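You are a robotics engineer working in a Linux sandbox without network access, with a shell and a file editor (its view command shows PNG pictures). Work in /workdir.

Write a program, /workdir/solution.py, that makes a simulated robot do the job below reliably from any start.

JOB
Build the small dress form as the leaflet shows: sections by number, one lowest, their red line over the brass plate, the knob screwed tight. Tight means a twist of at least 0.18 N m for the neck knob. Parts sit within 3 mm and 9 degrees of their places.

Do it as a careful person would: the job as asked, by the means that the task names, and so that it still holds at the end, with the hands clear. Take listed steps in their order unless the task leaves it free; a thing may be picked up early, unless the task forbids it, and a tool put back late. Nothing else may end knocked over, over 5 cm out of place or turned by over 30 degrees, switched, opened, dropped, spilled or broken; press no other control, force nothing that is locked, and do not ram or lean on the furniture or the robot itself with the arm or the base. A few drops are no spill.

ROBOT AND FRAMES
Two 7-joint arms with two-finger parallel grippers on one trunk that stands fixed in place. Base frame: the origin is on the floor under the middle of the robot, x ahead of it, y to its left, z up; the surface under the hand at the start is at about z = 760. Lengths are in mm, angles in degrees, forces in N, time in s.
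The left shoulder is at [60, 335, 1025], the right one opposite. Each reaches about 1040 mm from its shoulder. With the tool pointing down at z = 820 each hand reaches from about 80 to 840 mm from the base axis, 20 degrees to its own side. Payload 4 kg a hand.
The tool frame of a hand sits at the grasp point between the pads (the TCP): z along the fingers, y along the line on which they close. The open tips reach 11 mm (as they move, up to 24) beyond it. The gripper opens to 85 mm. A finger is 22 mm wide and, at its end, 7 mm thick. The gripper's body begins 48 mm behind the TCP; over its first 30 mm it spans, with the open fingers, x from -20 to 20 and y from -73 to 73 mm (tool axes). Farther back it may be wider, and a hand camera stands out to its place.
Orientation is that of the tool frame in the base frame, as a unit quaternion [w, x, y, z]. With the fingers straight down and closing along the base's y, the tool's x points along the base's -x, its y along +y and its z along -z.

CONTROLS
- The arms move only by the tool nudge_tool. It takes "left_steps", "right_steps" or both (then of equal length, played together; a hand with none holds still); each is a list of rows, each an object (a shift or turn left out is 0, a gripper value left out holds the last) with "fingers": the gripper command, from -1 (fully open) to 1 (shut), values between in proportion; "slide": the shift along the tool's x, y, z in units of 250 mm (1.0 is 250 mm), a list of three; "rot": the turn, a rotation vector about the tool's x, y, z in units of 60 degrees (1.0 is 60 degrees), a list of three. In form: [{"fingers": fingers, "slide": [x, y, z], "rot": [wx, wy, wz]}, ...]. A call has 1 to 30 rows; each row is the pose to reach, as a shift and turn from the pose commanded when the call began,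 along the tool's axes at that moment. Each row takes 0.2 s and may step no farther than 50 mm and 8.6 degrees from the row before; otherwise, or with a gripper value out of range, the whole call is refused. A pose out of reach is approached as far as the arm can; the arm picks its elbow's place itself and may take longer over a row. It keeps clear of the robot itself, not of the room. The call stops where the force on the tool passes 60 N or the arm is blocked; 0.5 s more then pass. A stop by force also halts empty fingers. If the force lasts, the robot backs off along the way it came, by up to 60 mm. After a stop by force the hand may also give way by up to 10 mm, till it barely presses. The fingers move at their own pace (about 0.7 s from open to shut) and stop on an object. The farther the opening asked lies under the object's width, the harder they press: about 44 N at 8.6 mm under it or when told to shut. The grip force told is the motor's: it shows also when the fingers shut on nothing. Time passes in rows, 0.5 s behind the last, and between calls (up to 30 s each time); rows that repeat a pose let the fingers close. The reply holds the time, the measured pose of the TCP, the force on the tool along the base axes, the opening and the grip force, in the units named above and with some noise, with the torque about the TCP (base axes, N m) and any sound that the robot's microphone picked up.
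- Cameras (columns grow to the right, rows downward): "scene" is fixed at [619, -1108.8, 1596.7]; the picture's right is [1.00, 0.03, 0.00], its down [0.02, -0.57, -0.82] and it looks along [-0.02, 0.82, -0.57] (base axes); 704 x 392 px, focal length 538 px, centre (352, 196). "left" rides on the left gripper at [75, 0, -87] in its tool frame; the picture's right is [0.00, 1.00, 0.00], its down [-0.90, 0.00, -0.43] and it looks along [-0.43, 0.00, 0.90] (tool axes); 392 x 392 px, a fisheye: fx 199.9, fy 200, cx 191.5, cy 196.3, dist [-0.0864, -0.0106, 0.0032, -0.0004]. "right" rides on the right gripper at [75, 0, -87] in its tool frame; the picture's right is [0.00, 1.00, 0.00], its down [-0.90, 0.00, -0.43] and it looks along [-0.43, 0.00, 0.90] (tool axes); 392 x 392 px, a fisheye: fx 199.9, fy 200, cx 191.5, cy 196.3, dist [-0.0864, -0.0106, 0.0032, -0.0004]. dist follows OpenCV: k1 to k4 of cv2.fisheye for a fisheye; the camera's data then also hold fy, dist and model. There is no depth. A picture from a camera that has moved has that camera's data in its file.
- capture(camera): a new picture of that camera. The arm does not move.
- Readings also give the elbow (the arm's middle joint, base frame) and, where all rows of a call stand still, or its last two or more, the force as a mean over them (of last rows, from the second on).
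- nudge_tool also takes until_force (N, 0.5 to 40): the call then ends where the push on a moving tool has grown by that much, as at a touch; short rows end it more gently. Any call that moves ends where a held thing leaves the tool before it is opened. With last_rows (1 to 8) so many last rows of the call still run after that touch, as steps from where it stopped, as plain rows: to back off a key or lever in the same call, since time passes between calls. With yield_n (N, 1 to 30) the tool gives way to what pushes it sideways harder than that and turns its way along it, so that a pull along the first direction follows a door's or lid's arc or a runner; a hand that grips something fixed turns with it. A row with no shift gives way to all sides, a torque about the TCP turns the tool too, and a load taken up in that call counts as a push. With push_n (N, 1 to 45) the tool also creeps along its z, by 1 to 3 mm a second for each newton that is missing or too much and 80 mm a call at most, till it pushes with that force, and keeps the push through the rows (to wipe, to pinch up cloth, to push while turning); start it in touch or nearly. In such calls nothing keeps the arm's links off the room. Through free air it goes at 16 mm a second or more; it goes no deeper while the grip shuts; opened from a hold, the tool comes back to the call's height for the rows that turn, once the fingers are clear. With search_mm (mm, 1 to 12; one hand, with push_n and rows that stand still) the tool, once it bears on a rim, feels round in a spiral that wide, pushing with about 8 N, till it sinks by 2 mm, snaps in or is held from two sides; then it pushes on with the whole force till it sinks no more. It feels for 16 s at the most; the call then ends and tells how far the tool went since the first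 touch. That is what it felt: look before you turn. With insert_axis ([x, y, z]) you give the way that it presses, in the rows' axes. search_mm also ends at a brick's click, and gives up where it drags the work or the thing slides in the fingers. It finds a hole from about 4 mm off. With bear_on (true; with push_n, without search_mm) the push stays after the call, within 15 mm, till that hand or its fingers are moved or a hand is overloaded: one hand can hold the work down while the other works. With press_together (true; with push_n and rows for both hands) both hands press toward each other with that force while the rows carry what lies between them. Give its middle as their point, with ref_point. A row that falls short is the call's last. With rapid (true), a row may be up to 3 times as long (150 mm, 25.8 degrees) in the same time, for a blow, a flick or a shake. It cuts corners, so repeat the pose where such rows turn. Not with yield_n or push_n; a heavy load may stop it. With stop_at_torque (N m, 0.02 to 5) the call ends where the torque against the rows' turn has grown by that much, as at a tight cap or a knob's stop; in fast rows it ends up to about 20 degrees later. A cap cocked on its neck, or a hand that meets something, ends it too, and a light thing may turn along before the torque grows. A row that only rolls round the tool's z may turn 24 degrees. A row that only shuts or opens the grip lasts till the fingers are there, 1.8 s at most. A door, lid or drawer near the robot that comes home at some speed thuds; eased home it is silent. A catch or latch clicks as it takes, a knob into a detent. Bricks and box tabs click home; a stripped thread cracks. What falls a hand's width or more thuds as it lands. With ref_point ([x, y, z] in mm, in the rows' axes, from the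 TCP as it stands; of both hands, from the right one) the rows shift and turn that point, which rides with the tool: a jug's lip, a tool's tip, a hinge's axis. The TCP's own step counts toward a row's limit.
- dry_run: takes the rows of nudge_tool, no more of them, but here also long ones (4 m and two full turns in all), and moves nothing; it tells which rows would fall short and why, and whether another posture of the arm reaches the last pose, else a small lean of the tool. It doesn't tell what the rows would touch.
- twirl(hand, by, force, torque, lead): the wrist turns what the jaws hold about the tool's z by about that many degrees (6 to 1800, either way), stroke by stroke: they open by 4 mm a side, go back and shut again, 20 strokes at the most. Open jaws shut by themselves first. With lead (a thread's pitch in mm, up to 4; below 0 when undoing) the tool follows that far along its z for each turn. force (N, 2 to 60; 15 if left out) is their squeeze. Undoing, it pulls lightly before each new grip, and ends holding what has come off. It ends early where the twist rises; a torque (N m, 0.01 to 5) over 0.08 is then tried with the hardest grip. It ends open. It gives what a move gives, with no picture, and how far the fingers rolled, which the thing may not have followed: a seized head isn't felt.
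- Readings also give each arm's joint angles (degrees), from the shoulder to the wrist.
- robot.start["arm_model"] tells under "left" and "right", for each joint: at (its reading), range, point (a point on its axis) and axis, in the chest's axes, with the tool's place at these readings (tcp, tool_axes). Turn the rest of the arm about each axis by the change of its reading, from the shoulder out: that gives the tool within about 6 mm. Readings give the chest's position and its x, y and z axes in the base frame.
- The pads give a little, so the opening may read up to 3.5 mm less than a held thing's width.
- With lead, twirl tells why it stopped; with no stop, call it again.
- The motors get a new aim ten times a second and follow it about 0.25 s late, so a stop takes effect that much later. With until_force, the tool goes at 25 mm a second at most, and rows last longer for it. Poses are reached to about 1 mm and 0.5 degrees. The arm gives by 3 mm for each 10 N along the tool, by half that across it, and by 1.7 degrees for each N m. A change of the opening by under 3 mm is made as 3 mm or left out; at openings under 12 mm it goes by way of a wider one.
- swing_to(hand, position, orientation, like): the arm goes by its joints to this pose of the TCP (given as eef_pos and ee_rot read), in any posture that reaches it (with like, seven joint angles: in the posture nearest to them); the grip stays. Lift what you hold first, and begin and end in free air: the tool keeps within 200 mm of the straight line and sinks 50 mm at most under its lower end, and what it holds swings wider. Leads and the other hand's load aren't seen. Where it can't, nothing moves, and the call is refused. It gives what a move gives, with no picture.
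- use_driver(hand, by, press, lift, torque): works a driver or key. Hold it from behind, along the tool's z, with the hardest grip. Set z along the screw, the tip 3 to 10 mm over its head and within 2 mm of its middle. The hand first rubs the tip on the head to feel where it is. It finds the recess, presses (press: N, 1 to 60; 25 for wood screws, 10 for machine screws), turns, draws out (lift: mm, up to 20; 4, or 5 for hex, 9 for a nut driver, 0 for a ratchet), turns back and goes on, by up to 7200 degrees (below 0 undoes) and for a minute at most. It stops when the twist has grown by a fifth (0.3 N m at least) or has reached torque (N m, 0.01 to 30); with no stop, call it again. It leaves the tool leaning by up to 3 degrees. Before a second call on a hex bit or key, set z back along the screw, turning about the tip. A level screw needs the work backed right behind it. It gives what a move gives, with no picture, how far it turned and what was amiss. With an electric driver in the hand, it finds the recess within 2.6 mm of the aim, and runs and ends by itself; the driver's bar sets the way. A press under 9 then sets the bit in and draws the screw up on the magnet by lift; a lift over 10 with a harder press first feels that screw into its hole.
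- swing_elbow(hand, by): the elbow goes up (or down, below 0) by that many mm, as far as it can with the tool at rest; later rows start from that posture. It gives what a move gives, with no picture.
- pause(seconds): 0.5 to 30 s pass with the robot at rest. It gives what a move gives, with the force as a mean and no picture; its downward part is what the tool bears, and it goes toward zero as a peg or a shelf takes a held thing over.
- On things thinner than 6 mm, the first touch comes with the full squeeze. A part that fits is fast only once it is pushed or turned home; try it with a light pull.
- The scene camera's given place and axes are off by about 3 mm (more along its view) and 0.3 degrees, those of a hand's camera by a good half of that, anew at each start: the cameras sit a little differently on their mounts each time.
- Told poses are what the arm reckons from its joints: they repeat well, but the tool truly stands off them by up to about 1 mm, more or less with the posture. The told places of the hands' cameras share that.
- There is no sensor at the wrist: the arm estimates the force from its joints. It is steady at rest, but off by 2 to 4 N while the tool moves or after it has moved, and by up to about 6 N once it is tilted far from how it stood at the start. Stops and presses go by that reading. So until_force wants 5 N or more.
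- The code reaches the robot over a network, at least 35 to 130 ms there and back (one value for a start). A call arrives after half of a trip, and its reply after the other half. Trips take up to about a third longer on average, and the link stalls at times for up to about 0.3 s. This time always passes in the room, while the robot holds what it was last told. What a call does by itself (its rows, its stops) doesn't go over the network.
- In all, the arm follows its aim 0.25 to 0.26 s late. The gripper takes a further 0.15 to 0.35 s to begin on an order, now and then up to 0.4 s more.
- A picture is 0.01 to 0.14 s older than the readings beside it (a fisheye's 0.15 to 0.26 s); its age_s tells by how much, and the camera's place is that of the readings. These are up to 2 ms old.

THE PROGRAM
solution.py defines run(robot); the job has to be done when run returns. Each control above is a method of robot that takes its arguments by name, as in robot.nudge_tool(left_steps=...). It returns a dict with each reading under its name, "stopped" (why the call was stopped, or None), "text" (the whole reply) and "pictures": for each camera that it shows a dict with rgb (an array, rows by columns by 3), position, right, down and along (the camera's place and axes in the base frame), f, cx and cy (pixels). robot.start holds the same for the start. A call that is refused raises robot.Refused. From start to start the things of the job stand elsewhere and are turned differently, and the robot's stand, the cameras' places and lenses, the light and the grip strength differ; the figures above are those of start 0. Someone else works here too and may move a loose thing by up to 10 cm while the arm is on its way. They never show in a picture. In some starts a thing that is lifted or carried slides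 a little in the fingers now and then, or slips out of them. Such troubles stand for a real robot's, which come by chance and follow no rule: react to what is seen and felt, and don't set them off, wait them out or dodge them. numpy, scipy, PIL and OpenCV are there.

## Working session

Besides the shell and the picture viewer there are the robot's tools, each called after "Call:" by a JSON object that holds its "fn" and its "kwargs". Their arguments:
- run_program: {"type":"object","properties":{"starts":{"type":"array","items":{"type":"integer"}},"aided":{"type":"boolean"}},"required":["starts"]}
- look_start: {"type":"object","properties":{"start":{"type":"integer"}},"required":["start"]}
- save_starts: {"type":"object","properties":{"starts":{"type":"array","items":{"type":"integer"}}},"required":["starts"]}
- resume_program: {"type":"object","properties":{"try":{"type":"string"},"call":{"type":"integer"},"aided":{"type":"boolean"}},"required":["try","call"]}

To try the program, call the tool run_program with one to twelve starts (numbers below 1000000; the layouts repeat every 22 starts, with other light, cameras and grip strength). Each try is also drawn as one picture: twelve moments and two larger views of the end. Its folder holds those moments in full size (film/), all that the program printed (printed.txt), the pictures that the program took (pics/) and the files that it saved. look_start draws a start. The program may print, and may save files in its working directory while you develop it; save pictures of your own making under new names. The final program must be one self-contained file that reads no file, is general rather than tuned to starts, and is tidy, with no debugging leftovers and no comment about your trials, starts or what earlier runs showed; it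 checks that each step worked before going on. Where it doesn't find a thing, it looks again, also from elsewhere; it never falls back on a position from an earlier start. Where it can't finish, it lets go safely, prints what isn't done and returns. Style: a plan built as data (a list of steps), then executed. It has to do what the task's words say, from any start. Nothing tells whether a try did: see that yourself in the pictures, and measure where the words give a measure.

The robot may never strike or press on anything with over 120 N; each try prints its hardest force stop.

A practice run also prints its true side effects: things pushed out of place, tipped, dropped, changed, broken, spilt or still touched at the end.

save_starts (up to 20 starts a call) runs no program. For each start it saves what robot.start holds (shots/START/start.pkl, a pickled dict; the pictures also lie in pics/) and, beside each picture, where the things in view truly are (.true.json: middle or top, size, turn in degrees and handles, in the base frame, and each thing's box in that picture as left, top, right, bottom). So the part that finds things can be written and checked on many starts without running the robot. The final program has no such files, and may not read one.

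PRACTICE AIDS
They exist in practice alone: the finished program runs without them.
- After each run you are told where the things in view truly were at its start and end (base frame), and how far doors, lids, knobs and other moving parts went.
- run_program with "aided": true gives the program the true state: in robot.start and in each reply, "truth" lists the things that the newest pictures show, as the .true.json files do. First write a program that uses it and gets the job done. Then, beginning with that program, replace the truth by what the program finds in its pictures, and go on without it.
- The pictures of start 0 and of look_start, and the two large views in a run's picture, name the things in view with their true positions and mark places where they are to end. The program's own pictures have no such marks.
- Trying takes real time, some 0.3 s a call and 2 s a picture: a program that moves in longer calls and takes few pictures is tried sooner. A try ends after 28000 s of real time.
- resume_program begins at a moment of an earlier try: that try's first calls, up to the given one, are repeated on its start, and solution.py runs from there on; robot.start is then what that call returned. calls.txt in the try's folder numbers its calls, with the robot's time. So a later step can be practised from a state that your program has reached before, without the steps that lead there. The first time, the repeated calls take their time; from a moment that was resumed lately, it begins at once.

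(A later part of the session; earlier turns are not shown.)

```bash
cd /workdir && cat src/e_see.py
```

```text
# ---------------------------------------------------------------- how the things look

# A cue is a set of points on a thing, in its own frame.  With a pattern, the picture's values there should
# follow that pattern.  Without, the points come in pairs, and the first of a pair should have the higher value,
# by about the contrast or more; alternatives to a pair are combined.
Cue = namedtuple("Cue", "channel points pattern contrast combine", defaults=(None, 0.1, np.max))

TOP_FACES = {"hem": (44, 28.5), "hip": (41.8, 27.5), "belly": (33.7, 23.2), "waist": (32, 22.8),
             "rib": (36.3, 25.3), "bust": (41.5, 24.1), "shoulder": (26.5, 15.3)}
DIGITS = {      # strokes, from the hole's middle
    "hem": [(15, 3.8), (19.2, 6.4), (19.2, -6.1), (14.7, -6.1), (23.6, -6.1)],
    "hip": [(15.2, 3.3), (16.5, 5.6), (19, 6.3), (21.7, 5.4), (22.5, 3), (21.3, 0.5), (16.5, -3.5), (15.2, -6),
            (23.5, -6)],
    "belly": [(15, 3.8), (16.5, 5.7), (19, 6.3), (21.7, 5.4), (22.4, 3.2), (21, 0.8), (18, 0.3), (21.3, -0.5),
              (22.8, -3), (21.8, -5.4), (19, -6.3), (16.3, -5.6), (15, -3.5)],
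    "waist": [(21.2, -6.7), (21.2, 6.5), (20, 6.3), (14.5, -3), (24, -3)],
    "rib": [(22.7, 6.2), (16.3, 6.2), (15.8, 0.3), (19.5, 1.7), (22, 0.6), (23, -2.2), (22, -5.2), (19, -6.3),
            (16.3, -5.5), (15.2, -3.8)],
    "bust": [(22.3, 4.5), (19.5, 6.3), (16.7, 5), (15.3, 0), (16.3, -4.7), (19, -6.3), (21.8, -5.2), (22.8, -2.3),
             (22, 0.5), (19.5, 1.6), (15.8, -0.5)],
    "shoulder": [(13, 4.3), (19.3, 4.3), (16.8, -0.5), (15.7, -5)],
}
HOLE = 11.0


def grid_points(xs, ys, z):
    return np.stack(np.meshgrid(xs, ys, [z]), -1).reshape(-1, 3)


def outline(half_x, half_y, z, power=2.0, margin=1.8, count=36):
    """Pairs of points inside and outside a superellipse."""
    ring = direction((np.arange(count) + 0.5) * 360 / count)
    ring /= (np.abs(ring) ** power).sum(1, keepdims=True) ** (1 / power)
    normal = np.sign(ring) * np.abs(ring) ** (power - 1) / (half_x, half_y, 1)
    normal *= margin / np.linalg.norm(normal, axis=1, keepdims=True)
    edge = ring * (half_x, half_y, 0) + z * Z
    return np.array([[edge - normal], [edge + normal]])


def hole_cue(z):
    points = grid_points(*[np.linspace(-8.4, 8.4, 13)] * 2, z)
    return Cue("light", points, -np.prod(1 + np.tanh((HOLE / 2 - np.abs(points[:, :2])) / 1.2), axis=1))


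def digit_cue(name):
    corners = np.array(DIGITS[name])
    ink = np.linspace(corners[:-1], corners[1:], 12).reshape(-1, 2)
    points = grid_points(*[np.arange(low - 2.5, high + 3, 1.4) for low, high in zip(ink.min(0), ink.max(0))],
                         SHAPES[name].height)
    distance = np.linalg.norm(points[:, None, :2] - ink, axis=2).min(1)
    return Cue("light", points, -np.exp(-(distance / 1.9) ** 2))


def silhouette_cue(radius, levels, power, contrast):
    """A dark prism ends against the table with its lower edge on one side and its upper edge on the other."""
    rims = [outline(radius, radius, z, power, 2.5)[::-1] for z in levels]
    return Cue("light", np.concatenate(rims, axis=1), None, contrast)


def pole_tips_cue(margin, contrast):
    tips = np.vstack([grid_points([-5], (-2.5, 0, 2.5), -123), grid_points([-2], (-1.2, 0, 1.2), 122.5)])
    beyond = margin * np.sign(tips) * Z
    return Cue("grey", np.array([[tips - beyond], [tips + beyond]]), None, contrast)


def pole_cues():
    """Its top is greyer than the table on both sides and beyond its ends; its collar stands out from it."""
    top = np.linspace(-119, 109, 30)[:, None] * Z - 5 * X
    rim = 12.5 * direction(np.array([105, 125, 235, 255])) + COLLAR_AT * Z
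    return [Cue("grey", np.array([[top - 2.5 * Y, top + 2.5 * Y], [top - 9 * Y, top + 9 * Y]]), None, 0.15, np.min),
            pole_tips_cue(4.5, 0.15),
            Cue("edge", np.array([[rim, rim], [rim + 16 * Z, rim - 16 * Z]]), None, 0.05, np.min)]


def leaflet_board(points):
    """Points on the leaflet's board, given across it and up it from its middle."""
    _, width, height = SHAPES["leaflet"]
    up = np.array([0, LEAFLET_LEAN, height]) / np.hypot(LEAFLET_LEAN, height)
    return points[..., :1] * X + points[..., 1:2] * up + (0, (LEAFLET_LEAN - width) / 2, height / 2)


@lru_cache(maxsize=None)
def cues_of(name):
    length, _, height = SHAPES[name]
    if name in SECTIONS:
        return [hole_cue(height), digit_cue(name), Cue("yellow", outline(*TOP_FACES[name], height, 2.4), None, 0.08)]
    if name == "neck":
        return [hole_cue(height), Cue("yellow", outline(11.7, 11.7, height))]
    if name in ("spacer", "block"):
        return [hole_cue(height), silhouette_cue(length / 2, (1, height), 2 if name == "spacer" else 20, 0.15)]
    if name == "foot":
        return [hole_cue(height), silhouette_cue(63, (1, 7), 2, 0.3),
                Cue("yellow", outline(15, 7.5, 17, 8, 2.5, 24) - 43 * Y, None, 0.25)]
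    if name == "knob":
        return [silhouette_cue(length / 2, (1, 15), 2, 0.3)]
    if name == "pole":
        return pole_cues()
    narrow, wide = (leaflet_board(outline(length / 2, 148, 0, 12, margin)) for margin in (6, 25))
    return [Cue("grey", wide), Cue("grey", narrow), Cue("busy", wide, None, 0.02)]


# ---------------------------------------------------------------- pictures

class View:
    """A picture with its camera.  Whatever hides the table is blanked out."""

    def __init__(self, camera, picture, mount):
        self.camera, self.picture, self.mount = camera, picture, mount
        self.told_axes = np.array([picture["right"], picture["down"], picture["along"]], float)
        red, green, blue = np.log(picture["rgb"].astype(np.float32) + 12).transpose(2, 0, 1)
        edge = sum(ndimage.gaussian_gradient_magnitude(layer, 0.7) for layer in (green, blue - red))
        self.channels = {"light": green, "grey": cv2.GaussianBlur(blue - red, (0, 0), 0.6),
                         "yellow": 2 * green - 1.5 * blue, "edge": edge, "busy": cv2.GaussianBlur(edge, (0, 0), 3)}
        self.fisheye = picture.get("model") == "fisheye"
        if self.fisheye:
            rows, columns = np.indices(green.shape)
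            self.blank(np.hypot(rows - rows.mean(), columns - columns.mean()) > 0.49 * len(rows))

    @property
    def position(self):
        return self.picture["position"] + self.mount[:3] @ self.told_axes

    @property
    def axes(self):
        return Rotation.from_rotvec(self.mount[3:] @ self.told_axes).apply(self.told_axes)

    def blank(self, mask):
        for layer in self.channels.values():
            layer[mask] = np.nan

    def hide(self, points):
        """Blanks out what lies behind the convex body that these points span."""
        mask = np.zeros(self.picture["rgb"].shape[:2], np.uint8)
        pixels = np.clip(np.stack(self.project(points), -1), -2000, 2000)
        cv2.fillConvexPoly(mask, cv2.convexHull(pixels.round().astype(np.int32)), 1)
        self.blank(mask > 0)

    def hide_gripper(self, pose, gap):
        tip, pad = tip_reach(gap), gap / 2
        finger = box_points((-12, 12), (pad - 0.5, pad + 8), (tip - 38, tip + 1))
        lever = np.vstack([box_points((-16, 16), (pad + 2, pad + 24), (tip - 56, tip - 36)),
                           box_points((-18, 18), (8, 70), (-78, -57))])
        for body in (finger, lever, box_points((-20, 20), (0, 45), (-80, -53))):
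            self.hide(placed(pose, body))
            self.hide(placed(pose, body * (1, -1, 1)))

    def project(self, points):
        x, y, z = np.moveaxis(((points - self.position) @ self.axes.T).astype(np.float32), -1, 0)
        if self.fisheye:
            radius = np.hypot(x, y) + 1e-6
            angle = np.minimum(np.arctan2(radius, z), 1.5)
            k1, k2, k3, k4 = map(float, self.picture["dist"])
            square = angle * angle
            scale = angle * (1 + square * (k1 + square * (k2 + square * (k3 + square * k4)))) / radius
        else:
            scale = 1 / np.maximum(z, 1)
        focal_x, focal_y = float(self.picture["f"]), float(self.picture.get("fy", self.picture["f"]))
        return float(self.picture["cx"]) + focal_x * scale * x, float(self.picture["cy"]) + focal_y * scale * y

    def sample(self, channel, points):
        """Values at points (any number of rows of them); NaN where they are not seen."""
        columns, rows = self.project(points.reshape(len(points), -1, 3))
        values = cv2.remap(self.channels[channel], columns, rows, cv2.INTER_LINEAR, borderValue=np.nan)
        return values.reshape(points.shape[:-1])

    def sharpness(self, points):
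        """Pixels to a square mm of a level face."""
        offset = self.position - points
        return self.picture["f"] ** 2 * offset[..., 2] / np.linalg.norm(offset, axis=-1) ** 3

    def agreement(self, cue, poses):
        """How well a cue is borne out for each pose of its thing: 1 at best, and less if much of it is hidden."""
        values = self.sample(cue.channel, placed(poses, cue.points.reshape(-1, 3)))
        if cue.pattern is None:
            high, low = np.moveaxis(values.reshape(len(poses), *cue.points.shape[:-1]), 1, 0)
            steps = cue.combine(high - low, axis=1)
            steps /= np.hypot(steps, cue.contrast)
            return np.nansum(steps, 1) / np.maximum(np.isfinite(steps).sum(1), 0.7 * steps.shape[1])
        seen = np.isfinite(values)
        count = np.maximum(seen.sum(1, keepdims=True), 1)
        values, pattern = np.exp(np.nan_to_num(values)) * seen, cue.pattern * seen
        level = values.sum(1, keepdims=True) / count + 1
        values, pattern = (values / level - 1) * seen, (pattern - pattern.sum(1, keepdims=True) / count) * seen
        spread = np.sqrt(((values ** 2).sum(1) + 0.03 ** 2 * count[:, 0]) * (pattern ** 2).sum(1)) + 1e-6
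        return (values * pattern).sum(1) / spread * np.minimum(seen.mean(1) / 0.6, 1)

    def score(self, cues, poses):
        agreements = np.array([self.agreement(cue, poses) for cue in cues])
        return 0.6 * agreements.mean(0) + 0.4 * agreements.min(0)


def climbed(score, start, steps, rounds=4):
    """The best values near the start, and their score, by a search with shrinking steps."""
    moves = np.array(list(product(*[(0, -step, step) if step else (0,) for step in steps])))
    best = np.array(start, float)
    for _ in range(rounds):
        for _ in range(6):
            scores = score(best + moves)
            best += moves[scores.argmax()]
            if scores.argmax() == 0:
                break
        moves = moves / 2
    return best, scores.max()


def scores_of(views, name, places):
    """How well the views show the thing at each of some places close together."""
    poses = lying_pose(name, places.T)
    return np.average([view.score(cues_of(name), poses) for view in views], axis=0,
                      weights=[view.sharpness(poses[0, :3, 3]) for view in views])


def fitted(views, name, place, steps, rounds=4):
    """The place near a guess at which the thing suits the views best, and its score."""
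    return climbed(lambda places: scores_of(views, name, places), place, steps, rounds)


# ---------------------------------------------------------------- finding things

Sighting = namedtuple("Sighting", "name place score weight view")
HOLED = STACK + ("foot", "block")
SURE = 0.7      # the score from which a sighting is believed


def dark_spots(view, size, z, on_table):
    """Middles of the dark spots of about this size on the level z; if asked, only those in bright surroundings."""
    reach = 1.3 * (view.position[2] - z)
    steps = np.arange(-reach, reach, size / 7)
    points = grid_points(view.position[0] + steps, view.position[1] + steps, z).reshape(len(steps), -1, 3)
    light = view.sample("light", points)
    ring = np.zeros((13, 13), np.uint8)
    cv2.circle(ring, (6, 6), 6, 1)
    smooth = cv2.blur(np.nan_to_num(light, nan=9), (3, 3))
    around = cv2.erode(smooth, ring)
    depth = np.where(np.isnan(light), 0, around - smooth)
    spots = (depth == cv2.dilate(depth, np.ones((11, 11), np.uint8))) & (depth > 0.17)
    if on_table:
        spots &= cv2.filter2D(smooth, -1, ring / ring.sum()) > np.nanpercentile(view.channels["light"], 85) - 0.6
    return points[spots]


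def sightings_in(view, least=0.55):
    """The things with a hole, and the knob, as far as they show in one view."""
    found = []
    for names, size, z in ((HOLED, HOLE, TABLE + 23), (("knob",), 28, TABLE + 10)):
        for spot in dark_spots(view, size, z, on_table="knob" in names):
            guesses = []
            for name in names:
                top = z if name == "knob" else TABLE + SHAPES[name].height
                x, y, _ = view.position + (spot - view.position) * (top - view.position[2]) / (z - view.position[2])
                places = np.array([(x, y, yaw) for yaw in range(0, 360, 6)])
                scores = scores_of([view], name, places)
                guesses.append((scores.max(), name, places[scores.argmax()]))
            fits = [(*fitted([view], name, place, (1, 1, 3 * (name != "knob"))), name)
                    for score, name, place in sorted(guesses, key=lambda guess: -guess[0])[:4] if score > least - 0.2]
            place, score, name = max(fits, key=lambda fit: fit[1], default=(None, 0, None))
            if score > least:
                found.append(Sighting(name, place, score, view.sharpness(spot), view))
    return found


def settled(sightings):
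    """For each thing, the sightings that agree on its place, the best first.  No two things share a place."""
    def worth(sighting):
        return sighting.weight * (sighting.score - 0.55) ** 2

    sightings = sorted(sightings, key=worth, reverse=True)
    groups = [[other for other in sightings if other.name == one.name
               and np.linalg.norm(other.place[:2] - one.place[:2]) < 10] for one in sightings]
    found, taken = {}, []
    for group in sorted(groups, key=lambda group: -sum(map(worth, group))):
        name, place, score, weight, _ = group[0]
        if name not in found and score > SURE and weight > 0.17 and clearance(lying_pose(name, place)[None, :3, 3], taken) > 6:
            found[name] = group
            taken += solids_of(name, place)
    return found


def calibrate(groups, mounts):
    """Corrects the hand cameras' mounts so that all sightings of each thing fall on one place."""
    count = 12 + 2 * len(groups)
    rows = [np.diag(1 / np.tile([1.8] * 3 + [np.radians(0.2)] * 3, 2)) @ np.eye(12, count)]
    values = [-rows[0][:, :12] @ np.concatenate([mounts[side] for side in SIDES])]
    for i, group in enumerate(groups):
        for name, place, score, weight, view in group:
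            if score > SURE and name != "knob":
                sight = np.append(place[:2], TABLE + SHAPES[name].height) - view.position
                onto_level = (np.eye(3) - np.outer(sight, Z) / sight[2])[:2]
                row, first = np.zeros((2, count)), 6 * SIDES.index(view.camera)
                row[:, first:first + 6] = -onto_level @ np.vstack([view.axes, np.cross(view.axes, sight)]).T
                row[:, 12 + 2 * i:14 + 2 * i] = np.eye(2)
                noise = np.hypot(0.6, 0.3 / np.sqrt(weight))
                rows.append(row / noise)
                values.append(place[:2] / noise)
    rows, values = np.vstack(rows), np.concatenate(values)
    guess = np.linalg.lstsq(rows, values)[0]
    changes = optimize.least_squares(lambda x: rows @ x - values, guess, lambda x: rows, loss="soft_l1").x
    for side, change in zip(SIDES, changes[:12].reshape(2, 6)):
        mounts[side] += change


def sharpest(views, name, place, count):
    """The views that show most of a thing in most detail."""
    points = placed(lying_pose(name, place), part_points(name))[None]
    detail = [(np.isfinite(view.sample("light", points)) * view.sharpness(points)).mean() for view in views]
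    return [views[i] for i in np.argsort(detail)[::-1][:count] if detail[i] > 0.4 * max(detail)]


def squared(views, name, place):
    """The place of a round part, turned to the edges of its square hole."""
    steps = np.arange(-11, 11.1, 0.5)
    points = grid_points(steps, steps, SHAPES[name].height).reshape(len(steps), -1, 3)
    fourfold = 0
    for view in views:
        light = view.sample("light", placed(lying_pose(name, place), points))
        slope = ndimage.gaussian_filter(light, 1.5, (0, 1)) + 1j * ndimage.gaussian_filter(light, 1.5, (1, 0))
        slope = np.nan_to_num(slope[np.linalg.norm(points[..., :2], axis=2) < 8.5])
        fourfold += np.sum(np.abs(slope) * np.exp(4j * np.angle(slope)))
    return place + (0, 0, np.angle(fourfold, deg=True) / 4) if name in ROUND else place


def pole_near(views, place, reach):
    """Place and score of the pole within some reach along its line, the same way round."""
    views = sharpest(views, "pole", place, 4)
    if not views:
        return place, 0

    def scores(places):
        poses = lying_pose("pole", places.T)
        return np.average([[view.agreement(cue, poses) for cue in cues_of("pole")] for view in views], axis=0,
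                          weights=[view.sharpness(poses[0, :3, 3]) for view in views]).T @ (0.45, 0.3, 0.25)

    starts = place + grid_points(np.arange(-reach, reach + 1, 3), (-6, -3, 0, 3, 6), 0) @ turn(Z, place[2]).T
    place, score = climbed(scores, starts[scores(starts).argmax()], (3, 3, 1.5))
    places = place + np.arange(-8, 8.1, 0.5)[:, None] * direction(place[2])
    tips = sum(view.agreement(pole_tips_cue(2, 0.4), lying_pose("pole", places.T)) for view in views[:2])
    return places[np.argmax(tips - 0.005 * np.linalg.norm(places - place, axis=1))], score


def find_pole(views):
    """Place and score of the pole: the best of the grey streaks on the table, either way round."""
    pitch = 2.5
    xs, ys = np.arange(150, 1200, pitch), np.arange(-750, 750, pitch)
    points = grid_points(xs, ys, TABLE + 15).reshape(len(ys), len(xs), 3)
    streaks, weights = np.zeros((2, len(ys), len(xs)), np.float32)
    for view in views:
        grey = view.sample("grey", points)
        weight = np.isfinite(grey) * view.sharpness(points) ** 2
        ridges = cv2.morphologyEx(np.nan_to_num(grey, nan=9), cv2.MORPH_TOPHAT, np.ones((8, 8), np.uint8))
        streaks += weight * np.minimum(ridges, 0.3)
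        weights += weight
    streaks /= weights + 0.003
    guesses, reach = [], int(120 / pitch)
    for yaw in range(0, 180, 3):
        line = np.zeros((2 * reach + 1,) * 2, np.float32)
        end = reach * direction(yaw)[:2]
        cv2.line(line, np.round(reach - end).astype(int).tolist(), np.round(reach + end).astype(int).tolist(), 1)
        response = cv2.filter2D(streaks, -1, line / line.sum())
        guesses.append((response.max(), *points.reshape(-1, 3)[response.argmax(), :2], yaw))
    fits = [pole_near(views, np.array([x, y, yaw + flip]), 72)
            for (_, x, y, yaw), flip in product(sorted(guesses, reverse=True)[:5], (0, 180))]
    return max(fits, key=lambda fit: fit[1])


def place_scores(views, name, cues):
    """A function that tells how well the views bear out these cues of a thing, for each of some places."""
    return lambda places: np.mean([view.score(cues, lying_pose(name, places.T)) for view in views], axis=0)


def find_leaflet(views):
    """Place and score of the leaflet, which stands facing the robot's side of the table."""
    cues = cues_of("leaflet")
    places = np.array(list(product(range(600, 1100, 30), range(-600, 700, 30), range(-150, -29, 10))), float)
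    starts = places[np.argsort(-place_scores(views, "leaflet", cues[:1])(places))[:12]]
    place, score = max((climbed(place_scores(views, "leaflet", cues), start, (12, 12, 4)) for start in starts),
                       key=lambda fit: fit[1])
    return climbed(place_scores(views, "leaflet", cues[:2]), place, (6, 6, 2))[0], score


def shift_seen(view, cues, pose):
    """The level shift from a pose at which a thing suits the view best, and its score."""
    def scores(shifts):
        return view.score(cues, frame(np.tile(np.eye(3), (len(shifts), 1, 1)), shifts) @ pose)

    starts = grid_points(*[np.arange(-12, 12.1, 1.5)] * 2, 0)
    return climbed(scores, starts[scores(starts).argmax()], (1, 1, 0))
```

```bash
cd /workdir && cat tools/sum.py | head -60; ls runs | tail -20; ls runs/038_start44; cut -c1-250 runs/038_start44/printed.txt | tail -30; python3 tools/sum.py 038 | rev | cut -c1-150 | rev
```

```text
import sys,glob,re
for d in sorted(glob.glob('runs/%s_*'%sys.argv[1])):
    L=open(d+'/log.txt').read().split('\n'); o=[]
    for l in L:
        if l.startswith('MOVE') and 'mount' not in l: o.append(l.split()[1][:3]+':'+l.split()[2][0])
        elif l.startswith('SEATED'):
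            v=[abs(float(x)) for x in re.findall(r'-?\d+\.\d*',l)]; o.append(l.split()[1][:3]+('(%.0f,%.0f)'%(max(v[:2]),v[2]) if max(v)>2 else ''))
        elif l.startswith('GAUGED') and abs(float(l.split()[2]))>2.5: o.append('g'+l.split()[2])
        elif l.startswith('TROUBLE'): o.append('<<'+l[8:60]+'>>')
        elif l.startswith('NOTICE') and 'False' in l: o.append('?')
        elif l.startswith('KNOB'): o.append(l[12:].split('[')[0].strip())
        elif l.startswith(('SOUND','FOOT')): o.append(l[:110])
    g=[float(m) for m in re.findall(r'gap [\d.]+ ([\d.]+) J','\n'.join(L))]
    print(d[5:],"grip",max(g),re.sub(r"(\? ){4,}","???? "," ".join(o))[:600])
036_start32
036_start34
037_start30
037_start35
037_start36
037_start37
037_start38
037_start39
038_start40
038_start41
038_start42
038_start43
038_start44
038_start45
038_start46
038_start48
038_start49
038_start50
038_start53
038_start55
calls.txt
film
film.png
log.txt
pics
printed.txt
shots.pkl
solution.py
The dress form is built.bash: rev: command not found
bash: rev: command not found
Exception ignored on flushing sys.stdout:
BrokenPipeError: [Errno 32] Broken pipe
```

```bash
cd /workdir && python3 tools/sum.py 038 | python3 -c "
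import sys
for l in sys.stdin: print(l[:11], l[l.find('nec'):].strip()[:400])
"; cat tools/dev.py | head -120; grep -l -i 'crack' runs/038*/log.txt | head
```

```text
038_start40 nec 5.1 tq 0.7 tq 0.36 0.15 0.16 0.15 0.09 0.17 0.11 -1.9 tq 0.17 0.11 0.09 0.2 0.16 0.3 0.32 -1.9 tq 0.3 0.32 0.35 0.29 0.45 0.26 0.49
038_start41 nec 5.2 tq -0.4 tq 0.06 0.07 -0.14 0.12 -0.02 -0.12 -0.12 -1.5 tq -0.12 -0.12 -0.01 0.0 -0.13 -0.18 -0.2 -2.0 tq -0.18 -0.2 0.12 0.15 0.34 0.41 0.3
038_start42 nec 5.3 tq -0.2 tq -0.14 -0.08 -0.04 0.0 -0.15 -0.23 0.04 -1.9 tq -0.23 0.04 -0.1 0.02 0.1 0.18 0.34 -2.3 tq 0.18 0.34 0.19 0.05 0.17 0.25 0.12
038_start43 nec <<the knob is not between the fingers>> kno:s 6.2 tq -0.1 tq -0.04 -0.03 -0.11 -0.07 0.04 0.04 -0.01 -1.5 tq 0.04 -0.01 -0.03 -0.01 0.18 0.25 0.25 -1.3 tq 0.25 0.25 0.32 0.21 0.41 0.23 0.35
038_start44 nec kno:s 7.4 tq 0.8 tq -0.05 -0.02 0.04 0.0 -0.04 0.11 0.27 0.7 tq 0.11 0.27 0.39 0.17 0.18 0.31 0.11
038_start45 nec 6.8 tq 0.1 tq 0.05 0.15 0.19 0.18 0.17 0.27 0.28 -0.5 tq 0.27 0.28 0.17 0.31 0.27 0.19 0.45
038_start46 nec 6.5 tq -0.7 tq -0.06 0.07 0.09 0.17 0.07 0.09 0.11 -0.5 tq 0.09 0.11 0.14 0.18 0.16 0.29 0.17
038_start48 nec 7.0 tq -0.2 tq -0.03 -0.18 -0.09 -0.08 0.04 -0.1 0.09 -0.7 tq -0.1 0.09 0.0 0.03 0.12 0.05 0.13
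038_start49 nec(1,4) 6.4 tq -0.1 tq 0.1 0.25 0.12 0.12 0.18 0.18 0.2 -0.5 tq 0.18 0.2 0.18 0.28 0.39 0.37 0.19
038_start50 nec(3,0) 5.4 tq -0.1 tq 0.17 0.14 0.13 0.04 0.27 0.13 0.05 -2.0 tq 0.13 0.05 0.26 0.08 0.14 0.11 0.36 -2.2 tq 0.11 0.36 0.33 0.39 0.34 0.27 0.24
038_start53 nec 6.3 tq -0.0 tq 0.16 0.12 0.32 0.23 0.16 0.21 0.32 -1.4 tq 0.21 0.32 0.32 0.34 0.41 0.23 0.31 -0.7 tq 0.23 0.31 0.25 0.28 0.21 0.39 0.29
038_start55 nec 6.4 tq 0.2 tq -0.03 -0.03 -0.13 -0.15 0.02 -0.07 -0.29 -0.4 tq -0.07 -0.29 -0.11 0.09 0.01 -0.01 -0.11


# ======== development logging (not part of the final program)
import pickle,sys as _sys
NAMES={'form foot':'foot','form pole':'pole','hem spacer':'spacer','form neck':'neck','neck knob':'knob','leaflet':'leaflet','pole block':'block',**{n+' section':n for n in SECTIONS}}
np.set_printoptions(precision=1,suppress=True,linewidth=200)
LOG=[]; TR={}; NOW={}; OUT=open('log.txt','w'); CALLS=[0]
def log(*a): print(*a,file=OUT,flush=True)
def stack():
    f=_sys._getframe(2); o=[]
    while f:
        if f.f_code.co_name in ('survey','search','corrected','take','set_down','drag','recover','lower','in_hand','let_go','park','screw','travel','thread','insert','rest','turn_knob','knob_height','start_knob','brace','unbrace','gauged','find_foot','settle','has_slid_home'): o.append(f.f_code.co_name)
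        f=f.f_back
    return '<'.join(o[:2])
def tplace(n,t): return np.array([*t['centre'][:2],t['yaw']-(90 if n=='pole' else 0)],float)
_call=Hand.call
def call(self,control,**a):
    r=_call(self,control,**a); s=self.side; CALLS[0]+=1
    if control=='capture':
        c=a['camera']; NOW.clear(); NOW.update({NAMES.get(t['name'],t['name']):t for t in r.get('truth') or []}); TR.update(NOW)
        LOG.append(dict(tag=stack(),cam=c,pic=r['pictures'][c],truth=r.get('truth'),pose=self.pose,gap=self.gap,clock=self.readings['clock'],places={k:v.copy() for k,v in self.planner.places.items()},built=list(self.planner.built),mounts={k:v.copy() for k,v in JOB[0].eyes.mounts.items()},move=JOB[0].move and (JOB[0].move.name,JOB[0].move.grasp.held)))
        log('   #%d pic %d'%(CALLS[0],len(LOG)-1),stack())
    else:
        log('   #%d'%CALLS[0],f"{r['clock']:.0f}",s[0],control[:5],stack(),self.pose[:3,3],'F',self.force,'gap',self.gap,self.readings[s+'_gripper_force'],'J',self.joints.round().astype(int),(r['stopped'] or '')[:70])
        snd=[l for l in r['text'].split('\n') if 'sound' in l.lower() or 'hear' in l.lower()]
        if snd: log('SOUND',stack(),snd)
        if 'turn_knob' in stack() and self.gap<30 and not self.parked: TQ.append(round(self.torque[2],2))
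    return r
TQ=[]
Hand.call=call
JOB=[None]
def wrap(cls,name,after):
    f=getattr(cls,name)
    def g(self,*a,**k):
        r=f(self,*a,**k); after(self,r,*a); return r
    setattr(cls,name,g)
def err(n,p):
    if n not in TR: return '?'
    e=p-tplace(n,TR[n]); e[2]=wrapped(e[2],SYMMETRY.get(n,360)); return e
wrap(Job,'__init__',lambda s,r,*a:JOB.__setitem__(0,s))
wrap(Job,'choose',lambda s,m,n:log('MOVE',m.name,m.kind,m.side,np.round(lean_of(m.grasp.pose))))
wrap(Eyes,'survey',lambda s,r:log('SURVEY',' '.join(f'{n[:4]}{err(n,p)}' for n,p in s.places.items())))
wrap(Eyes,'notice',lambda s,r,v,n:log('NOTICE',n,r,err(n,s.places[n]) if n in s.places else '', 'wrong:',[(k,err(k,p)) for k,p in s.places.items() if k in NOW and np.abs(err(k,p)).max()>7]))
def _ih(s,held,hand,n,old):
    p=hand.pose@held; q=hand.pose@old; h=SHAPES[n].height
    log('INHAND',n,'change',(p[:3,3]-q[:3,3])@turn(Z,lean_of(hand.pose)[0]),round(wrapped(heading_of(p[:3,0])-heading_of(q[:3,0])),1),'err',err(n,place_of(n,p)),n in NOW and (round(p[2,3]+h/2-TR[n]['centre'][2],1),TR[n]['tilt']))
wrap(Eyes,'in_hand',_ih)
_rp=shift_seen
def shift_seen(*a):
    r=_rp(*a); log('REFIT score %.2f'%r[1]); return r
wrap(Job,'lower',lambda s,o,hand,m,held,*a:log('SEATED',m.name,(hand.pose@held)[:3,3]-m.target[:3,3]))
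def _after(s,r,n):
    h=[h for h in s.hands.values() if not h.parked][0]; h.picture(); log('AFTER',n,[(k,NOW[k]['centre'],NOW[k]['yaw'],NOW[k]['tilt']) for k in (n,'pole','foot') if k in NOW])
if DEV_AFTER: wrap(Job,'thread',_after); wrap(Job,'insert',_after)
_T=Trouble.__init__
def _ti(self,*a): log('TROUBLE',*a); _T(self,*a)
Trouble.__init__=_ti
_run=run
def run(robot):
    try: _run(robot)
    finally: pickle.dump(LOG,open('shots.pkl','wb'))
wrap(Job,'knob_height',lambda s,r,h:(DEV_AFTER and h.picture(),log('KNOB height %.1f'%r,'tq',*TQ[-7:],[(k,NOW[k]['centre'],NOW[k]['yaw'],NOW[k]['tilt']) for k in ('knob','pole') if k in NOW])))
wrap(Job,'gauged',lambda s,r,h,m,held,*a:log('GAUGED',m.name,round(((h.pose@r)-(h.pose@held))[2,3],1)))
wrap(Eyes,'find_foot',lambda s,r:log('FOOT',s.places['foot'],err('foot',s.places['foot'])))
```

View /workdir/runs/038_start44/film.png

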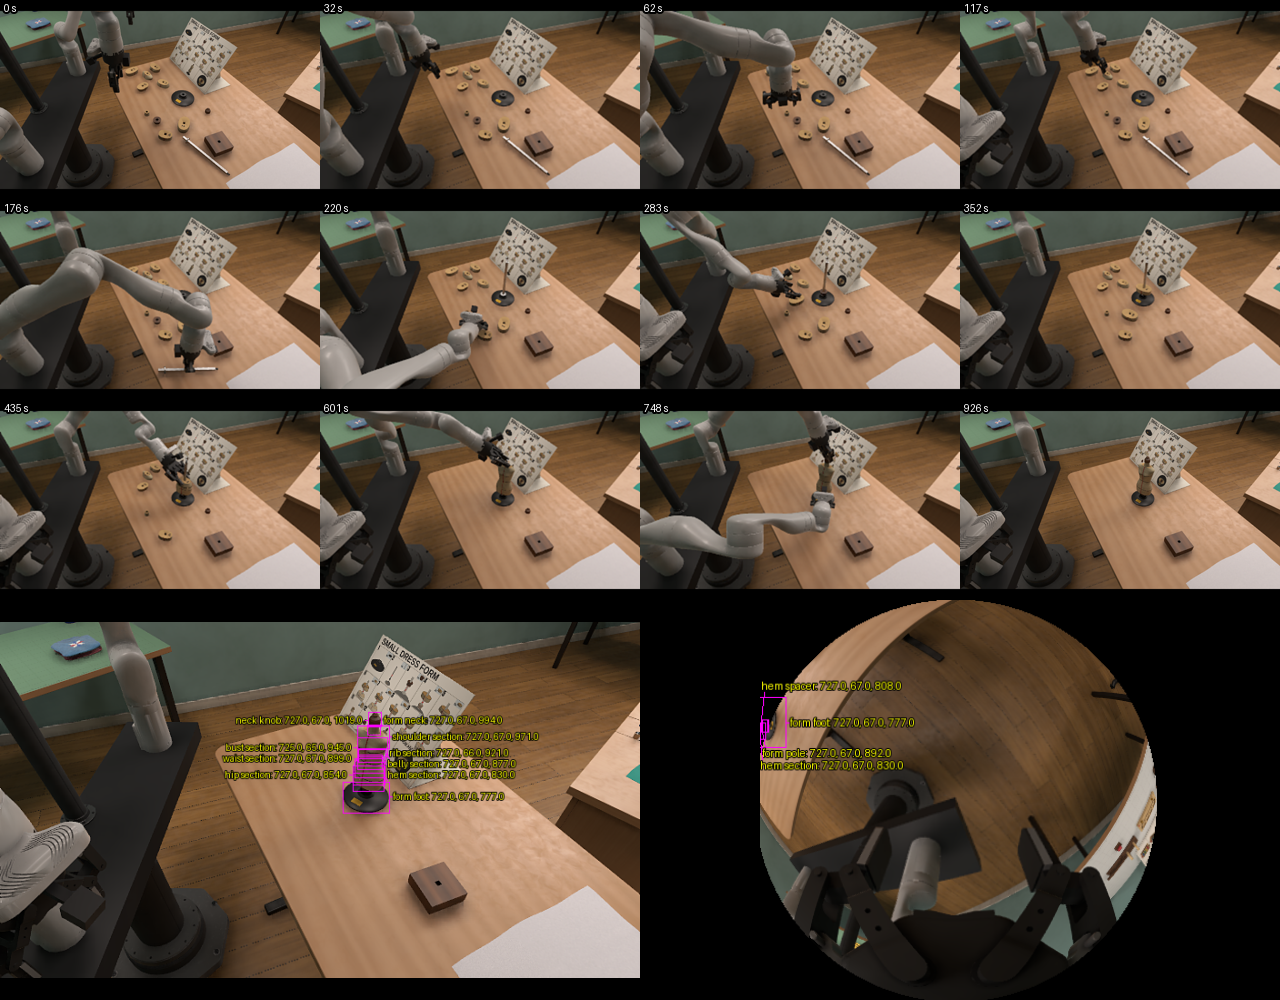

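```bash
cd /workdir && ls -t tools | head -30; cat tools/res.py | head -50; for f in $(ls -t tools/x*.py | head -4); do echo "== $f"; head -50 $f; done; ls runs | tr '\n' ' ' | cut -c1-1500
```

```text
sum.py
v14.py
dev.py
v13.py
v12.py
v11.py
x10.py
t5.py
x9.py
res.py
x8.py
v10.py
v9.py
v8.py
v7.py
ed.py
lib.py
t2.py
v6.py
t4.py
t3.py
v5.py
rows.pkl
v4.py
v3.py
v2.py
means.pkl
v1.py
data.py
x7.py

class Proxy:
    def __init__(s,robot,start): s.__dict__.update(r=robot,start=start)
    def __getattr__(s,k): return getattr(s.r,k)
def resumed(robot,run,layout,entry=-1):
    st=pickle.load(open(f'/workdir/shots/{layout}/start.pkl','rb')); st.update({k:v for k,v in robot.start.items() if k!='pictures'})
    L=pickle.load(open(f'/workdir/runs/{run}/shots.pkl','rb')); e=L[entry]
    for l in L: TR.update({NAMES.get(t['name'],t['name']):t for t in l['truth'] or []})
    job=Job(Proxy(robot,st)); job.places.update(e['places']); job.planner.built+=e['built']
    for k,v in e['mounts'].items(): job.eyes.mounts[k][:]=v
    job.planner.known_table=[p[:2] for p in max(L,key=lambda l:len(l['places']))['places'].values()]
    for h in job.hands.values(): h.parked=abs(abs(h.pose[1,3])-PARK[1])<5 and abs(h.pose[0,3]-PARK[0])<5
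    return job
def run(robot):
    try: run1(robot)
    finally: pickle.dump(LOG,open('shots.pkl','wb'))
def show(h,*names):
    h.picture(); print('TRUE',[(n,NOW[n]['centre'],NOW[n]['yaw'],NOW[n]['tilt']) for n in names if n in NOW])
== tools/x10.py
def run1(robot):
    job=resumed(robot,'033_start0',0,entry=51)
    job.places['foot'][:2]+=(4,2)
    print(job.perform(Step('screw','knob')))
    for h in job.hands.values(): show(h,'foot','pole','knob',*STACK)
== tools/x9.py
def run1(robot):
    job=resumed(robot,'029_start2',2); hand=job.hands['right']; c=np.array([582,-27.8,1004.]); H=43
    v=frame(leaning(H,0),c+26.5*Z)
    def rel(): hand.picture(); return wrapped(NOW['knob']['yaw']-NOW['pole']['yaw']+85)
    def tw(by,t,f=15):
        hand.grip(45); hand.go(v)
        r=hand.call('twirl',hand=hand.side,by=by,force=f,lead=1.25*np.sign(by),**({'torque':t} if t else {})); hand.aim=hand.pose; return r['stopped']
    def gauge(label):
        o=[rel()]
        for t in (.09,.11,.13,.15,.165,.18,.195,.21,.3):
            s=tw(-50,t); o.append('%g%s'%(t,'h' if s else ''))
            if not s:
                o.append(rel())
                if abs(o[-1])>15: break
        print(label,*o)
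    def manual(tilt,n,rows=13):
        hand.grip(45); tool=low_hand(c+3*Z,H,tilt,28); arc=np.array([swivelled(tool,a,c) for a in np.linspace(50,-50,rows)])
        for k in range(n):
            hand.go(arc[0],opening=40); hand.through(arc,0)
        hand.grip(45)
    tw(300,.05)
    for t in (.12,.15,.18): tw(150,t); tw(60,t); gauge('twirl %g'%t)
    manual(25,4); gauge('manual 25')
    manual(0,4); gauge('manual 0')
    manual(12,4); gauge('manual 12')
    manual(25,4,30); gauge('manual 25 slow')
    tw(150,.2); gauge('twirl .2')
    hand.grip(45); hand.go(shifted(hand.aim,60*Z))
== tools/x8.py
def run1(robot):
    job=resumed(robot,'026_start2',2)
    _g=grasps
    globals()['grasps']=lambda n,p,d=False:[g._replace(final=abs(lean_of(g.pose)[1]-25)<1) for g in _g(n,p,d)]
    print(job.perform(PLAN[-2]))
    hand=job.hands[job.wrench.side]; c=job.wrench.target[:3,3]
    v=frame(leaning(lean_of(hand.aim)[0],0),c+26.5*Z); hand.grip(50); hand.go(shifted(v,40*Z)); hand.go(v)
    def tw(by,t):
        r=hand.call('twirl',hand=hand.side,by=by,force=60,lead=1.25*np.sign(by),**({'torque':t} if t else {})); hand.aim=hand.pose; hand.picture()
        print(by,t,r['stopped'],NOW['knob']['centre'][2],NOW['knob']['yaw'],NOW['pole']['yaw'],r['text'].split('\n')[-1][:90]); hand.grip(45); hand.go(v)
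    tw(-120,None); tw(-120,1.0)
    hand.go(shifted(hand.aim,60*Z))
== tools/x7.py
CAMERA=np.array([75,0,-87.])
def look_poses(P,point,distance,joints):
    out=[]
    for side in SIDES:
        outward=heading_of(point-P.arms[side].shoulder)
        for turn_,tilt in product((0,-35,35),(15,30,45,60)):
            rot=leaning(outward+turn_,tilt); sight=rot@turn(Y,-14)@Z
            pose=frame(rot,point-distance*sight-rot@CAMERA)
            v=P.visit(side,[pose],85)
            if v and clearance(placed(pose,hand_points(85)),P.solids(side)).min()>30: out.append(((swing_time(joints[side],v.entry)+v.cost).min()+abs(tilt-15)/4,side,v))
    return out
def run1(robot):
    LOUD[0]=False
    P=Planner(robot.start); R=dict(robot.start); H={s:Hand(robot,s,P,R) for s in SIDES}
    for c in ('scene','left','right'): LOG.append(dict(tag='start',cam=c,pic=robot.start['pictures'][c],truth=robot.start['truth'],pose=H[c].pose if c in H else None,gap=85))
    so=P.solids; P.solids=lambda side=None,without=(): so(side,without)+[solid(900,0,0,700,1600,1030,5)]
    for s in SIDES:
        if H[s].pose[2,3]<1100: H[s].go_freely(shifted(H[s].pose,(1100-H[s].pose[2,3])*Z),45)
    def look(point,distance,tag):
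        o=look_poses(P,np.array([*point,783.]),distance,{s:H[s].joints for s in SIDES})
        if not o: print('no look',point); return
        _,side,v=min(o,key=lambda o:o[0]+30*((o[1]=='left')!=(point[1]>0)))
        for s in SIDES:
            if s!=side: H[s].park()
        H[side].travel(v); TAG[0]=tag
        return truth(H[side],side)
    T={}
    for p in ((550,-200),(800,-250),(800,200),(500,250)): T.update(look(p,450,'high') or {})
    if 'leaflet' not in T: print('NO LEAFLET'); return
    P.solids=so; P.places['leaflet']=to_place('leaflet',T['leaflet'])
    for p in ((380,350),(620,350),(860,100),(620,100),(380,100),(500,-150),(700,-150),(900,-150),(880,-400),(650,-400)): look(p,280,'mid')
    TAG[0]='end'; truth(H['left'])
002_start1 004_start1 005_start1 006_start1 007_start2 008_start2 009_start2 010_start2 011_start2 012_start2 013_start2 014_start12 015_start12 016_start12 017_start12 018_start12 019_start12 020_start0 020_start9 021_start0 021_start9 022_start1 022_start10 022_start11 022_start13 022_start17 022_start20 022_start3 022_start4 022_start5 022_start7 023_start11 023_start2 023_start3 023_start9 024_start2 025_start2 026_start11 026_start2 026_start3 026_start9 027_start2 028_start2 029_start2 030_start2 031_start2 032_start2 033_start0 033_start1 033_start11 033_start4 033_start5 033_start9 034_start0 035_start0 036_start25 036_start28 036_start29 036_start30 036_start32 036_start34 037_start30 037_start35 037_start36 037_start37 037_start38 037_start39 038_start40 038_start41 038_start42 038_start43 038_start44 038_start45 038_start46 038_start48 038_start49 038_start50 038_start53 038_start55 
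```

```bash
cd /workdir && tail -5 runs/038_start48/calls.txt | cut -c1-300; grep -n -E 'turn_knob|knob_height|KNOB|brace' runs/038_start48/log.txt | cut -c1-170 | tail -62
```

```text
443 983.0 s swing_to
444 985.7 s nudge_tool
445 987.5 s nudge_tool
446 989.1 s swing_to
447 992.6 s swing_to
462:   #384 799 r nudge turn_knob<screw [ 581.2  -38.2 1037.2] F [-1.1  0.9  0.5] gap 27.9 21.7 J [ 40  31   0  72  24  66 -69] 
463:   #385 803 r nudge turn_knob<screw [ 584.6  -45.9 1037.7] F [-1.4  0.9  0.6] gap 39.9 0.0 J [ -6  38 -44  70   6  64  50] 
464:   #386 807 r nudge turn_knob<screw [ 580.5  -38.4 1037.2] F [-1.1  2.1 -0.6] gap 27.9 21.8 J [ 40  31   0  72  23  66 -69] 
465:   #387 810 r nudge turn_knob<screw [ 584.9  -45.4 1036.7] F [-1.5  0.6 -0.1] gap 39.9 0.0 J [ -6  38 -44  71   6  64  49] 
466:   #388 814 r nudge turn_knob<screw [ 580.3  -38.2 1036.9] F [-0.3  2.  -0.9] gap 27.9 22.3 J [ 40  31   0  72  23  66 -68] 
467:   #389 818 r nudge turn_knob<screw [ 584.7  -45.8 1037.1] F [0.1 0.8 0.6] gap 39.9 0.2 J [ -6  38 -45  70   7  64  49] 
468:   #390 821 r nudge turn_knob<screw [ 580.8  -38.  1036.2] F [-0.9  1.5  1. ] gap 27.9 21.1 J [ 40  31  -1  72  24  66 -69] 
469:   #391 825 r nudge turn_knob<screw [ 584.8  -45.6 1036.6] F [-0.8  0.9  0.2] gap 39.9 0.2 J [ -6  38 -45  70   7  64  49] 
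470:   #392 829 r nudge turn_knob<screw [ 580.9  -38.5 1036.1] F [-1.6  1.3 -0.5] gap 27.9 21.9 J [ 40  31  -1  72  24  66 -68] 
471:   #393 832 r nudge turn_knob<screw [ 584.9  -45.6 1037.1] F [-1.3  2.8 -0.5] gap 39.9 0.1 J [ -6  38 -44  70   7  64  49] 
472:   #394 836 r nudge turn_knob<screw [ 581.   -38.7 1035.9] F [-1.4  1.8  0.8] gap 27.9 21.8 J [ 40  31   0  72  23  66 -68] 
473:   #395 840 r nudge turn_knob<screw [ 584.8  -46.2 1035.3] F [-1.4  1.5 -1.6] gap 39.9 0.0 J [ -6  38 -44  70   6  64  49] 
474:   #396 844 r nudge turn_knob<screw [ 580.8  -38.2 1035.6] F [-1.8  1.8  1.3] gap 27.9 22.2 J [ 40  31   0  72  24  66 -69] 
475:   #397 847 r nudge turn_knob<screw [ 584.   -45.9 1036. ] F [ 1.4  2.9 -0.1] gap 39.9 0.1 J [ -6  38 -44  71   6  64  49] 
476:   #398 851 r nudge turn_knob<screw [ 580.7  -38.7 1035.1] F [-2.1  0.4 -0.8] gap 27.6 22.1 J [ 40  31   1  72  23  66 -68] 
477:   #399 855 r nudge turn_knob<screw [ 584.   -45.4 1034.8] F [-0.1  2.  -0.4] gap 39.9 0.1 J [ -6  38 -45  71   7  64  48] 
478:   #400 859 r nudge turn_knob<screw [ 580.3  -38.7 1035. ] F [0.3 2.8 1.1] gap 27.9 21.7 J [ 40  31  -1  72  24  66 -69] 
479:   #401 863 r nudge turn_knob<screw [ 583.6  -45.7 1034.1] F [0.  2.3 0.2] gap 39.9 0.1 J [ -6  38 -45  71   7  63  48] 
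480:   #402 864 r nudge turn_knob<screw [ 586.   -44.9 1034.9] F [-0.2  1.   0.7] gap 39.9 0.1 J [ -6  38 -45  70   7  64  48] 
481:   #403 868 r nudge turn_knob<screw [ 582.3  -38.3 1035.6] F [-1.   0.7  2.2] gap 27.9 22.2 J [ 40  31  -1  72  24  66 -69] 
482:   #404 872 r nudge turn_knob<screw [ 586.4  -45.6 1035.7] F [-0.6  0.5  0.1] gap 39.9 0.1 J [ -6  38 -45  70   7  64  49] 
483:   #405 875 r nudge turn_knob<screw [ 582.6  -38.4 1034.6] F [-1.   0.   0.1] gap 27.9 21.9 J [ 40  31   0  72  24  66 -69] 
484:   #406 879 r nudge turn_knob<screw [ 586.7  -45.5 1034.8] F [-0.2  1.2  0.6] gap 39.9 0.1 J [ -6  38 -44  71   7  63  49] 
485:   #407 882 r nudge turn_knob<screw [ 582.3  -38.7 1034.2] F [-0.2  2.2  0.9] gap 27.9 21.7 J [ 40  31   0  72  23  66 -68] 
486:   #408 886 r nudge turn_knob<screw [ 586.6  -45.7 1034.2] F [ 0.   1.5 -0.2] gap 39.9 0.0 J [ -5  38 -44  71   6  63  49] 
487:   #409 890 r nudge turn_knob<screw [ 582.8  -38.2 1034.6] F [0.  2.8 0.7] gap 27.9 21.8 J [ 40  31   1  72  23  66 -68] 
488:   #410 894 r nudge turn_knob<screw [ 586.   -45.2 1034. ] F [ 0.4  1.3 -0.7] gap 39.9 0.0 J [ -5  38 -43  70   6  64  49] 
489:   #411 897 r nudge turn_knob<screw [ 582.3  -38.2 1033.9] F [-1.1  0.7  1. ] gap 27.9 21.7 J [ 41  31   1  72  23  66 -68] 
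490:   #412 901 r nudge turn_knob<screw [ 586.   -45.7 1034.2] F [-0.9  2.1  1.4] gap 39.9 0.0 J [ -5  38 -43  71   6  63  50] 
491:   #413 904 r nudge turn_knob<screw [ 582.   -37.9 1033.8] F [-2.2  1.7  0.8] gap 27.6 21.7 J [ 41  31   1  72  23  66 -68] 
492:   #414 908 r nudge turn_knob<screw [ 586.1  -45.1 1034.5] F [-0.4  1.9  0.8] gap 39.9 0.1 J [ -5  38 -43  70   6  64  50] 
493:   #415 912 r nudge turn_knob<screw [ 582.4  -38.6 1033.6] F [-1.   2.   1.7] gap 27.9 21.0 J [ 41  31   2  72  22  66 -68] 
494:   #416 915 r nudge turn_knob<screw [ 585.8  -45.4 1033.9] F [ 0.4  0.6 -0.1] gap 39.9 0.1 J [ -5  38 -43  70   6  64  50] 
495:   #417 919 r nudge turn_knob<screw [ 581.8  -38.7 1034. ] F [-0.7  0.1  1.8] gap 27.9 21.4 J [ 41  31   2  72  23  66 -68] 
496:   #418 920 r nudge turn_knob<screw [ 582.   -38.3 1033.9] F [-1.2  0.6  0.3] gap 39.9 0.0 J [ 41  31   2  72  23  66 -68] 
497:   #419 921 r nudge knob_height<screw [ 582.2  -38.3 1074.8] F [-0.2  0.9  0.5] gap 39.9 0.0 J [ 41  30   1  66  22  72 -65] 
498:   #420 924 r nudge knob_height<screw [ 577.1  -46.2 1075. ] F [-0.8  1.9  2. ] gap 39.9 0.0 J [ 18  22 -17  80   9  54  -6] 
499:   #421 925 r nudge knob_height<screw [ 576.9  -46.  1075.3] F [-1.1  1.2  1.8] gap 0.0 16.8 J [ 18  22 -17  80   9  54  -6] 
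500:   #422 928 r nudge knob_height<screw [ 578.   -45.6 1056.3] F [-0.4  1.8  2.4] gap 0.0 17.1 J [ 17  23 -16  83   9  50  -7] stopped in row 10 (right hand): the force
501:   #423 928 r nudge knob_height<screw [ 575.7  -45.9 1074. ] F [-1.7  1.2  1.9] gap 0.0 16.8 J [ 18  22 -16  79   9  55  -6] 
502:   #424 930 r nudge knob_height<screw [ 575.9  -46.2 1074.5] F [-2.2  1.2  2.1] gap 39.9 0.1 J [ 18  22 -16  79   9  55  -6] 
503:KNOB height -0.2 tq -0.03 -0.18 -0.09 -0.08 0.04 -0.1 0.09 [('knob', [587.0, -40.0, 1065.0], -153.0, 0), ('pole', [587.0, -40.0, 892.0], 2.0, 0)]
504:   #425 932 r nudge turn_knob<screw [ 584.1  -45.4 1032.3] F [-0.6  1.6  2. ] gap 39.9 0.1 J [ -2  36 -36  71   0  63  53] 
505:   #426 937 r nudge turn_knob<screw [ 580.7  -38.6 1033. ] F [-1.3  2.7  1.5] gap 27.9 21.8 J [ 49  32  16  72  14  64 -62] 
506:   #427 941 r nudge turn_knob<screw [ 584.9  -46.4 1032.5] F [-0.1  0.1  1.1] gap 39.9 0.0 J [  0  35 -32  71  -2  64  55] 
507:   #428 945 r nudge turn_knob<screw [ 580.9  -39.  1032.4] F [-1.7  1.9  1.7] gap 27.9 21.0 J [ 52  32  20  73  11  64 -60] 
508:   #429 948 r nudge turn_knob<screw [ 584.6  -45.9 1032. ] F [-1.6  0.8  2. ] gap 40.5 0.0 J [  0  35 -32  71  -3  63  55] 
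509:   #430 952 r nudge turn_knob<screw [ 581.1  -38.8 1032.4] F [-1.   2.2  1.4] gap 27.9 21.8 J [ 52  32  21  72  11  64 -60] 
510:   #431 956 r nudge turn_knob<screw [ 585.   -45.8 1033.1] F [0.7 1.7 0.8] gap 40.5 0.1 J [  0  35 -32  71  -3  64  55] 
511:   #432 959 r nudge turn_knob<screw [ 581.1  -39.2 1032.5] F [-0.3  1.7  0.4] gap 27.9 22.0 J [ 52  32  20  72  11  64 -60] 
512:   #433 963 r nudge turn_knob<screw [ 584.5  -46.5 1032.3] F [-0.2  0.2  1.8] gap 40.5 0.0 J [  0  35 -32  71  -3  63  55] 
513:   #434 967 r nudge turn_knob<screw [ 581.1  -39.  1032.6] F [-3.9  2.1  2.5] gap 27.9 21.5 J [ 52  32  21  72  11  64 -60] 
514:   #435 968 r nudge turn_knob<screw [ 580.9  -39.7 1031.9] F [-1.9  2.6  2.1] gap 40.5 0.1 J [ 52  32  21  72  11  64 -60] 
515:   #436 970 r nudge knob_height<screw [ 581.5  -38.8 1074. ] F [-0.7  1.1  1.3] gap 40.5 0.1 J [ 51  31  21  66  11  71 -58] 
516:   #437 972 r nudge knob_height<screw [ 576.6  -45.7 1074.7] F [-1.4  0.5  0.2] gap 40.5 0.2 J [30 21  2 80 -1 54  1] 
517:   #438 973 r nudge knob_height<screw [ 576.3  -46.1 1074.6] F [-1.6  0.  -0.7] gap 0.0 16.6 J [30 21  2 80 -1 54  1] 
518:   #439 976 r nudge knob_height<screw [ 576.6  -45.9 1055.8] F [-1.3 -0.3  1.6] gap 0.0 16.6 J [30 22  2 83 -1 51  1] stopped in row 10 (right hand): the force on the
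519:   #440 977 r nudge knob_height<screw [ 576.6  -46.4 1074. ] F [-0.5  1.5  1.7] gap 0.0 16.4 J [30 21  2 80 -1 54  2] 
520:   #441 978 r nudge knob_height<screw [ 576.5  -45.9 1073.8] F [-0.7  1.3  2.3] gap 39.9 0.1 J [30 21  2 80 -1 54  2] 
521:KNOB height -0.7 tq -0.1 0.09 0.0 0.03 0.12 0.05 0.13 [('knob', [587.0, -40.0, 1065.0], -153.0, 0), ('pole', [587.0, -40.0, 892.0], 2.0, 0)]
524:   #444 986 l nudge unbrace<screw [574.6  96.9 828.3] F [ 0.9  0.5 -1. ] gap 0.0 16.7 J [-36  74 -63  96   9  29  83] 
525:   #445 988 l nudge unbrace<screw [574.7  97.1 828.6] F [ 0.7  0.7 -1.1] gap 85.2 0.2 J [-36  74 -63  96   9  29  83] 
```

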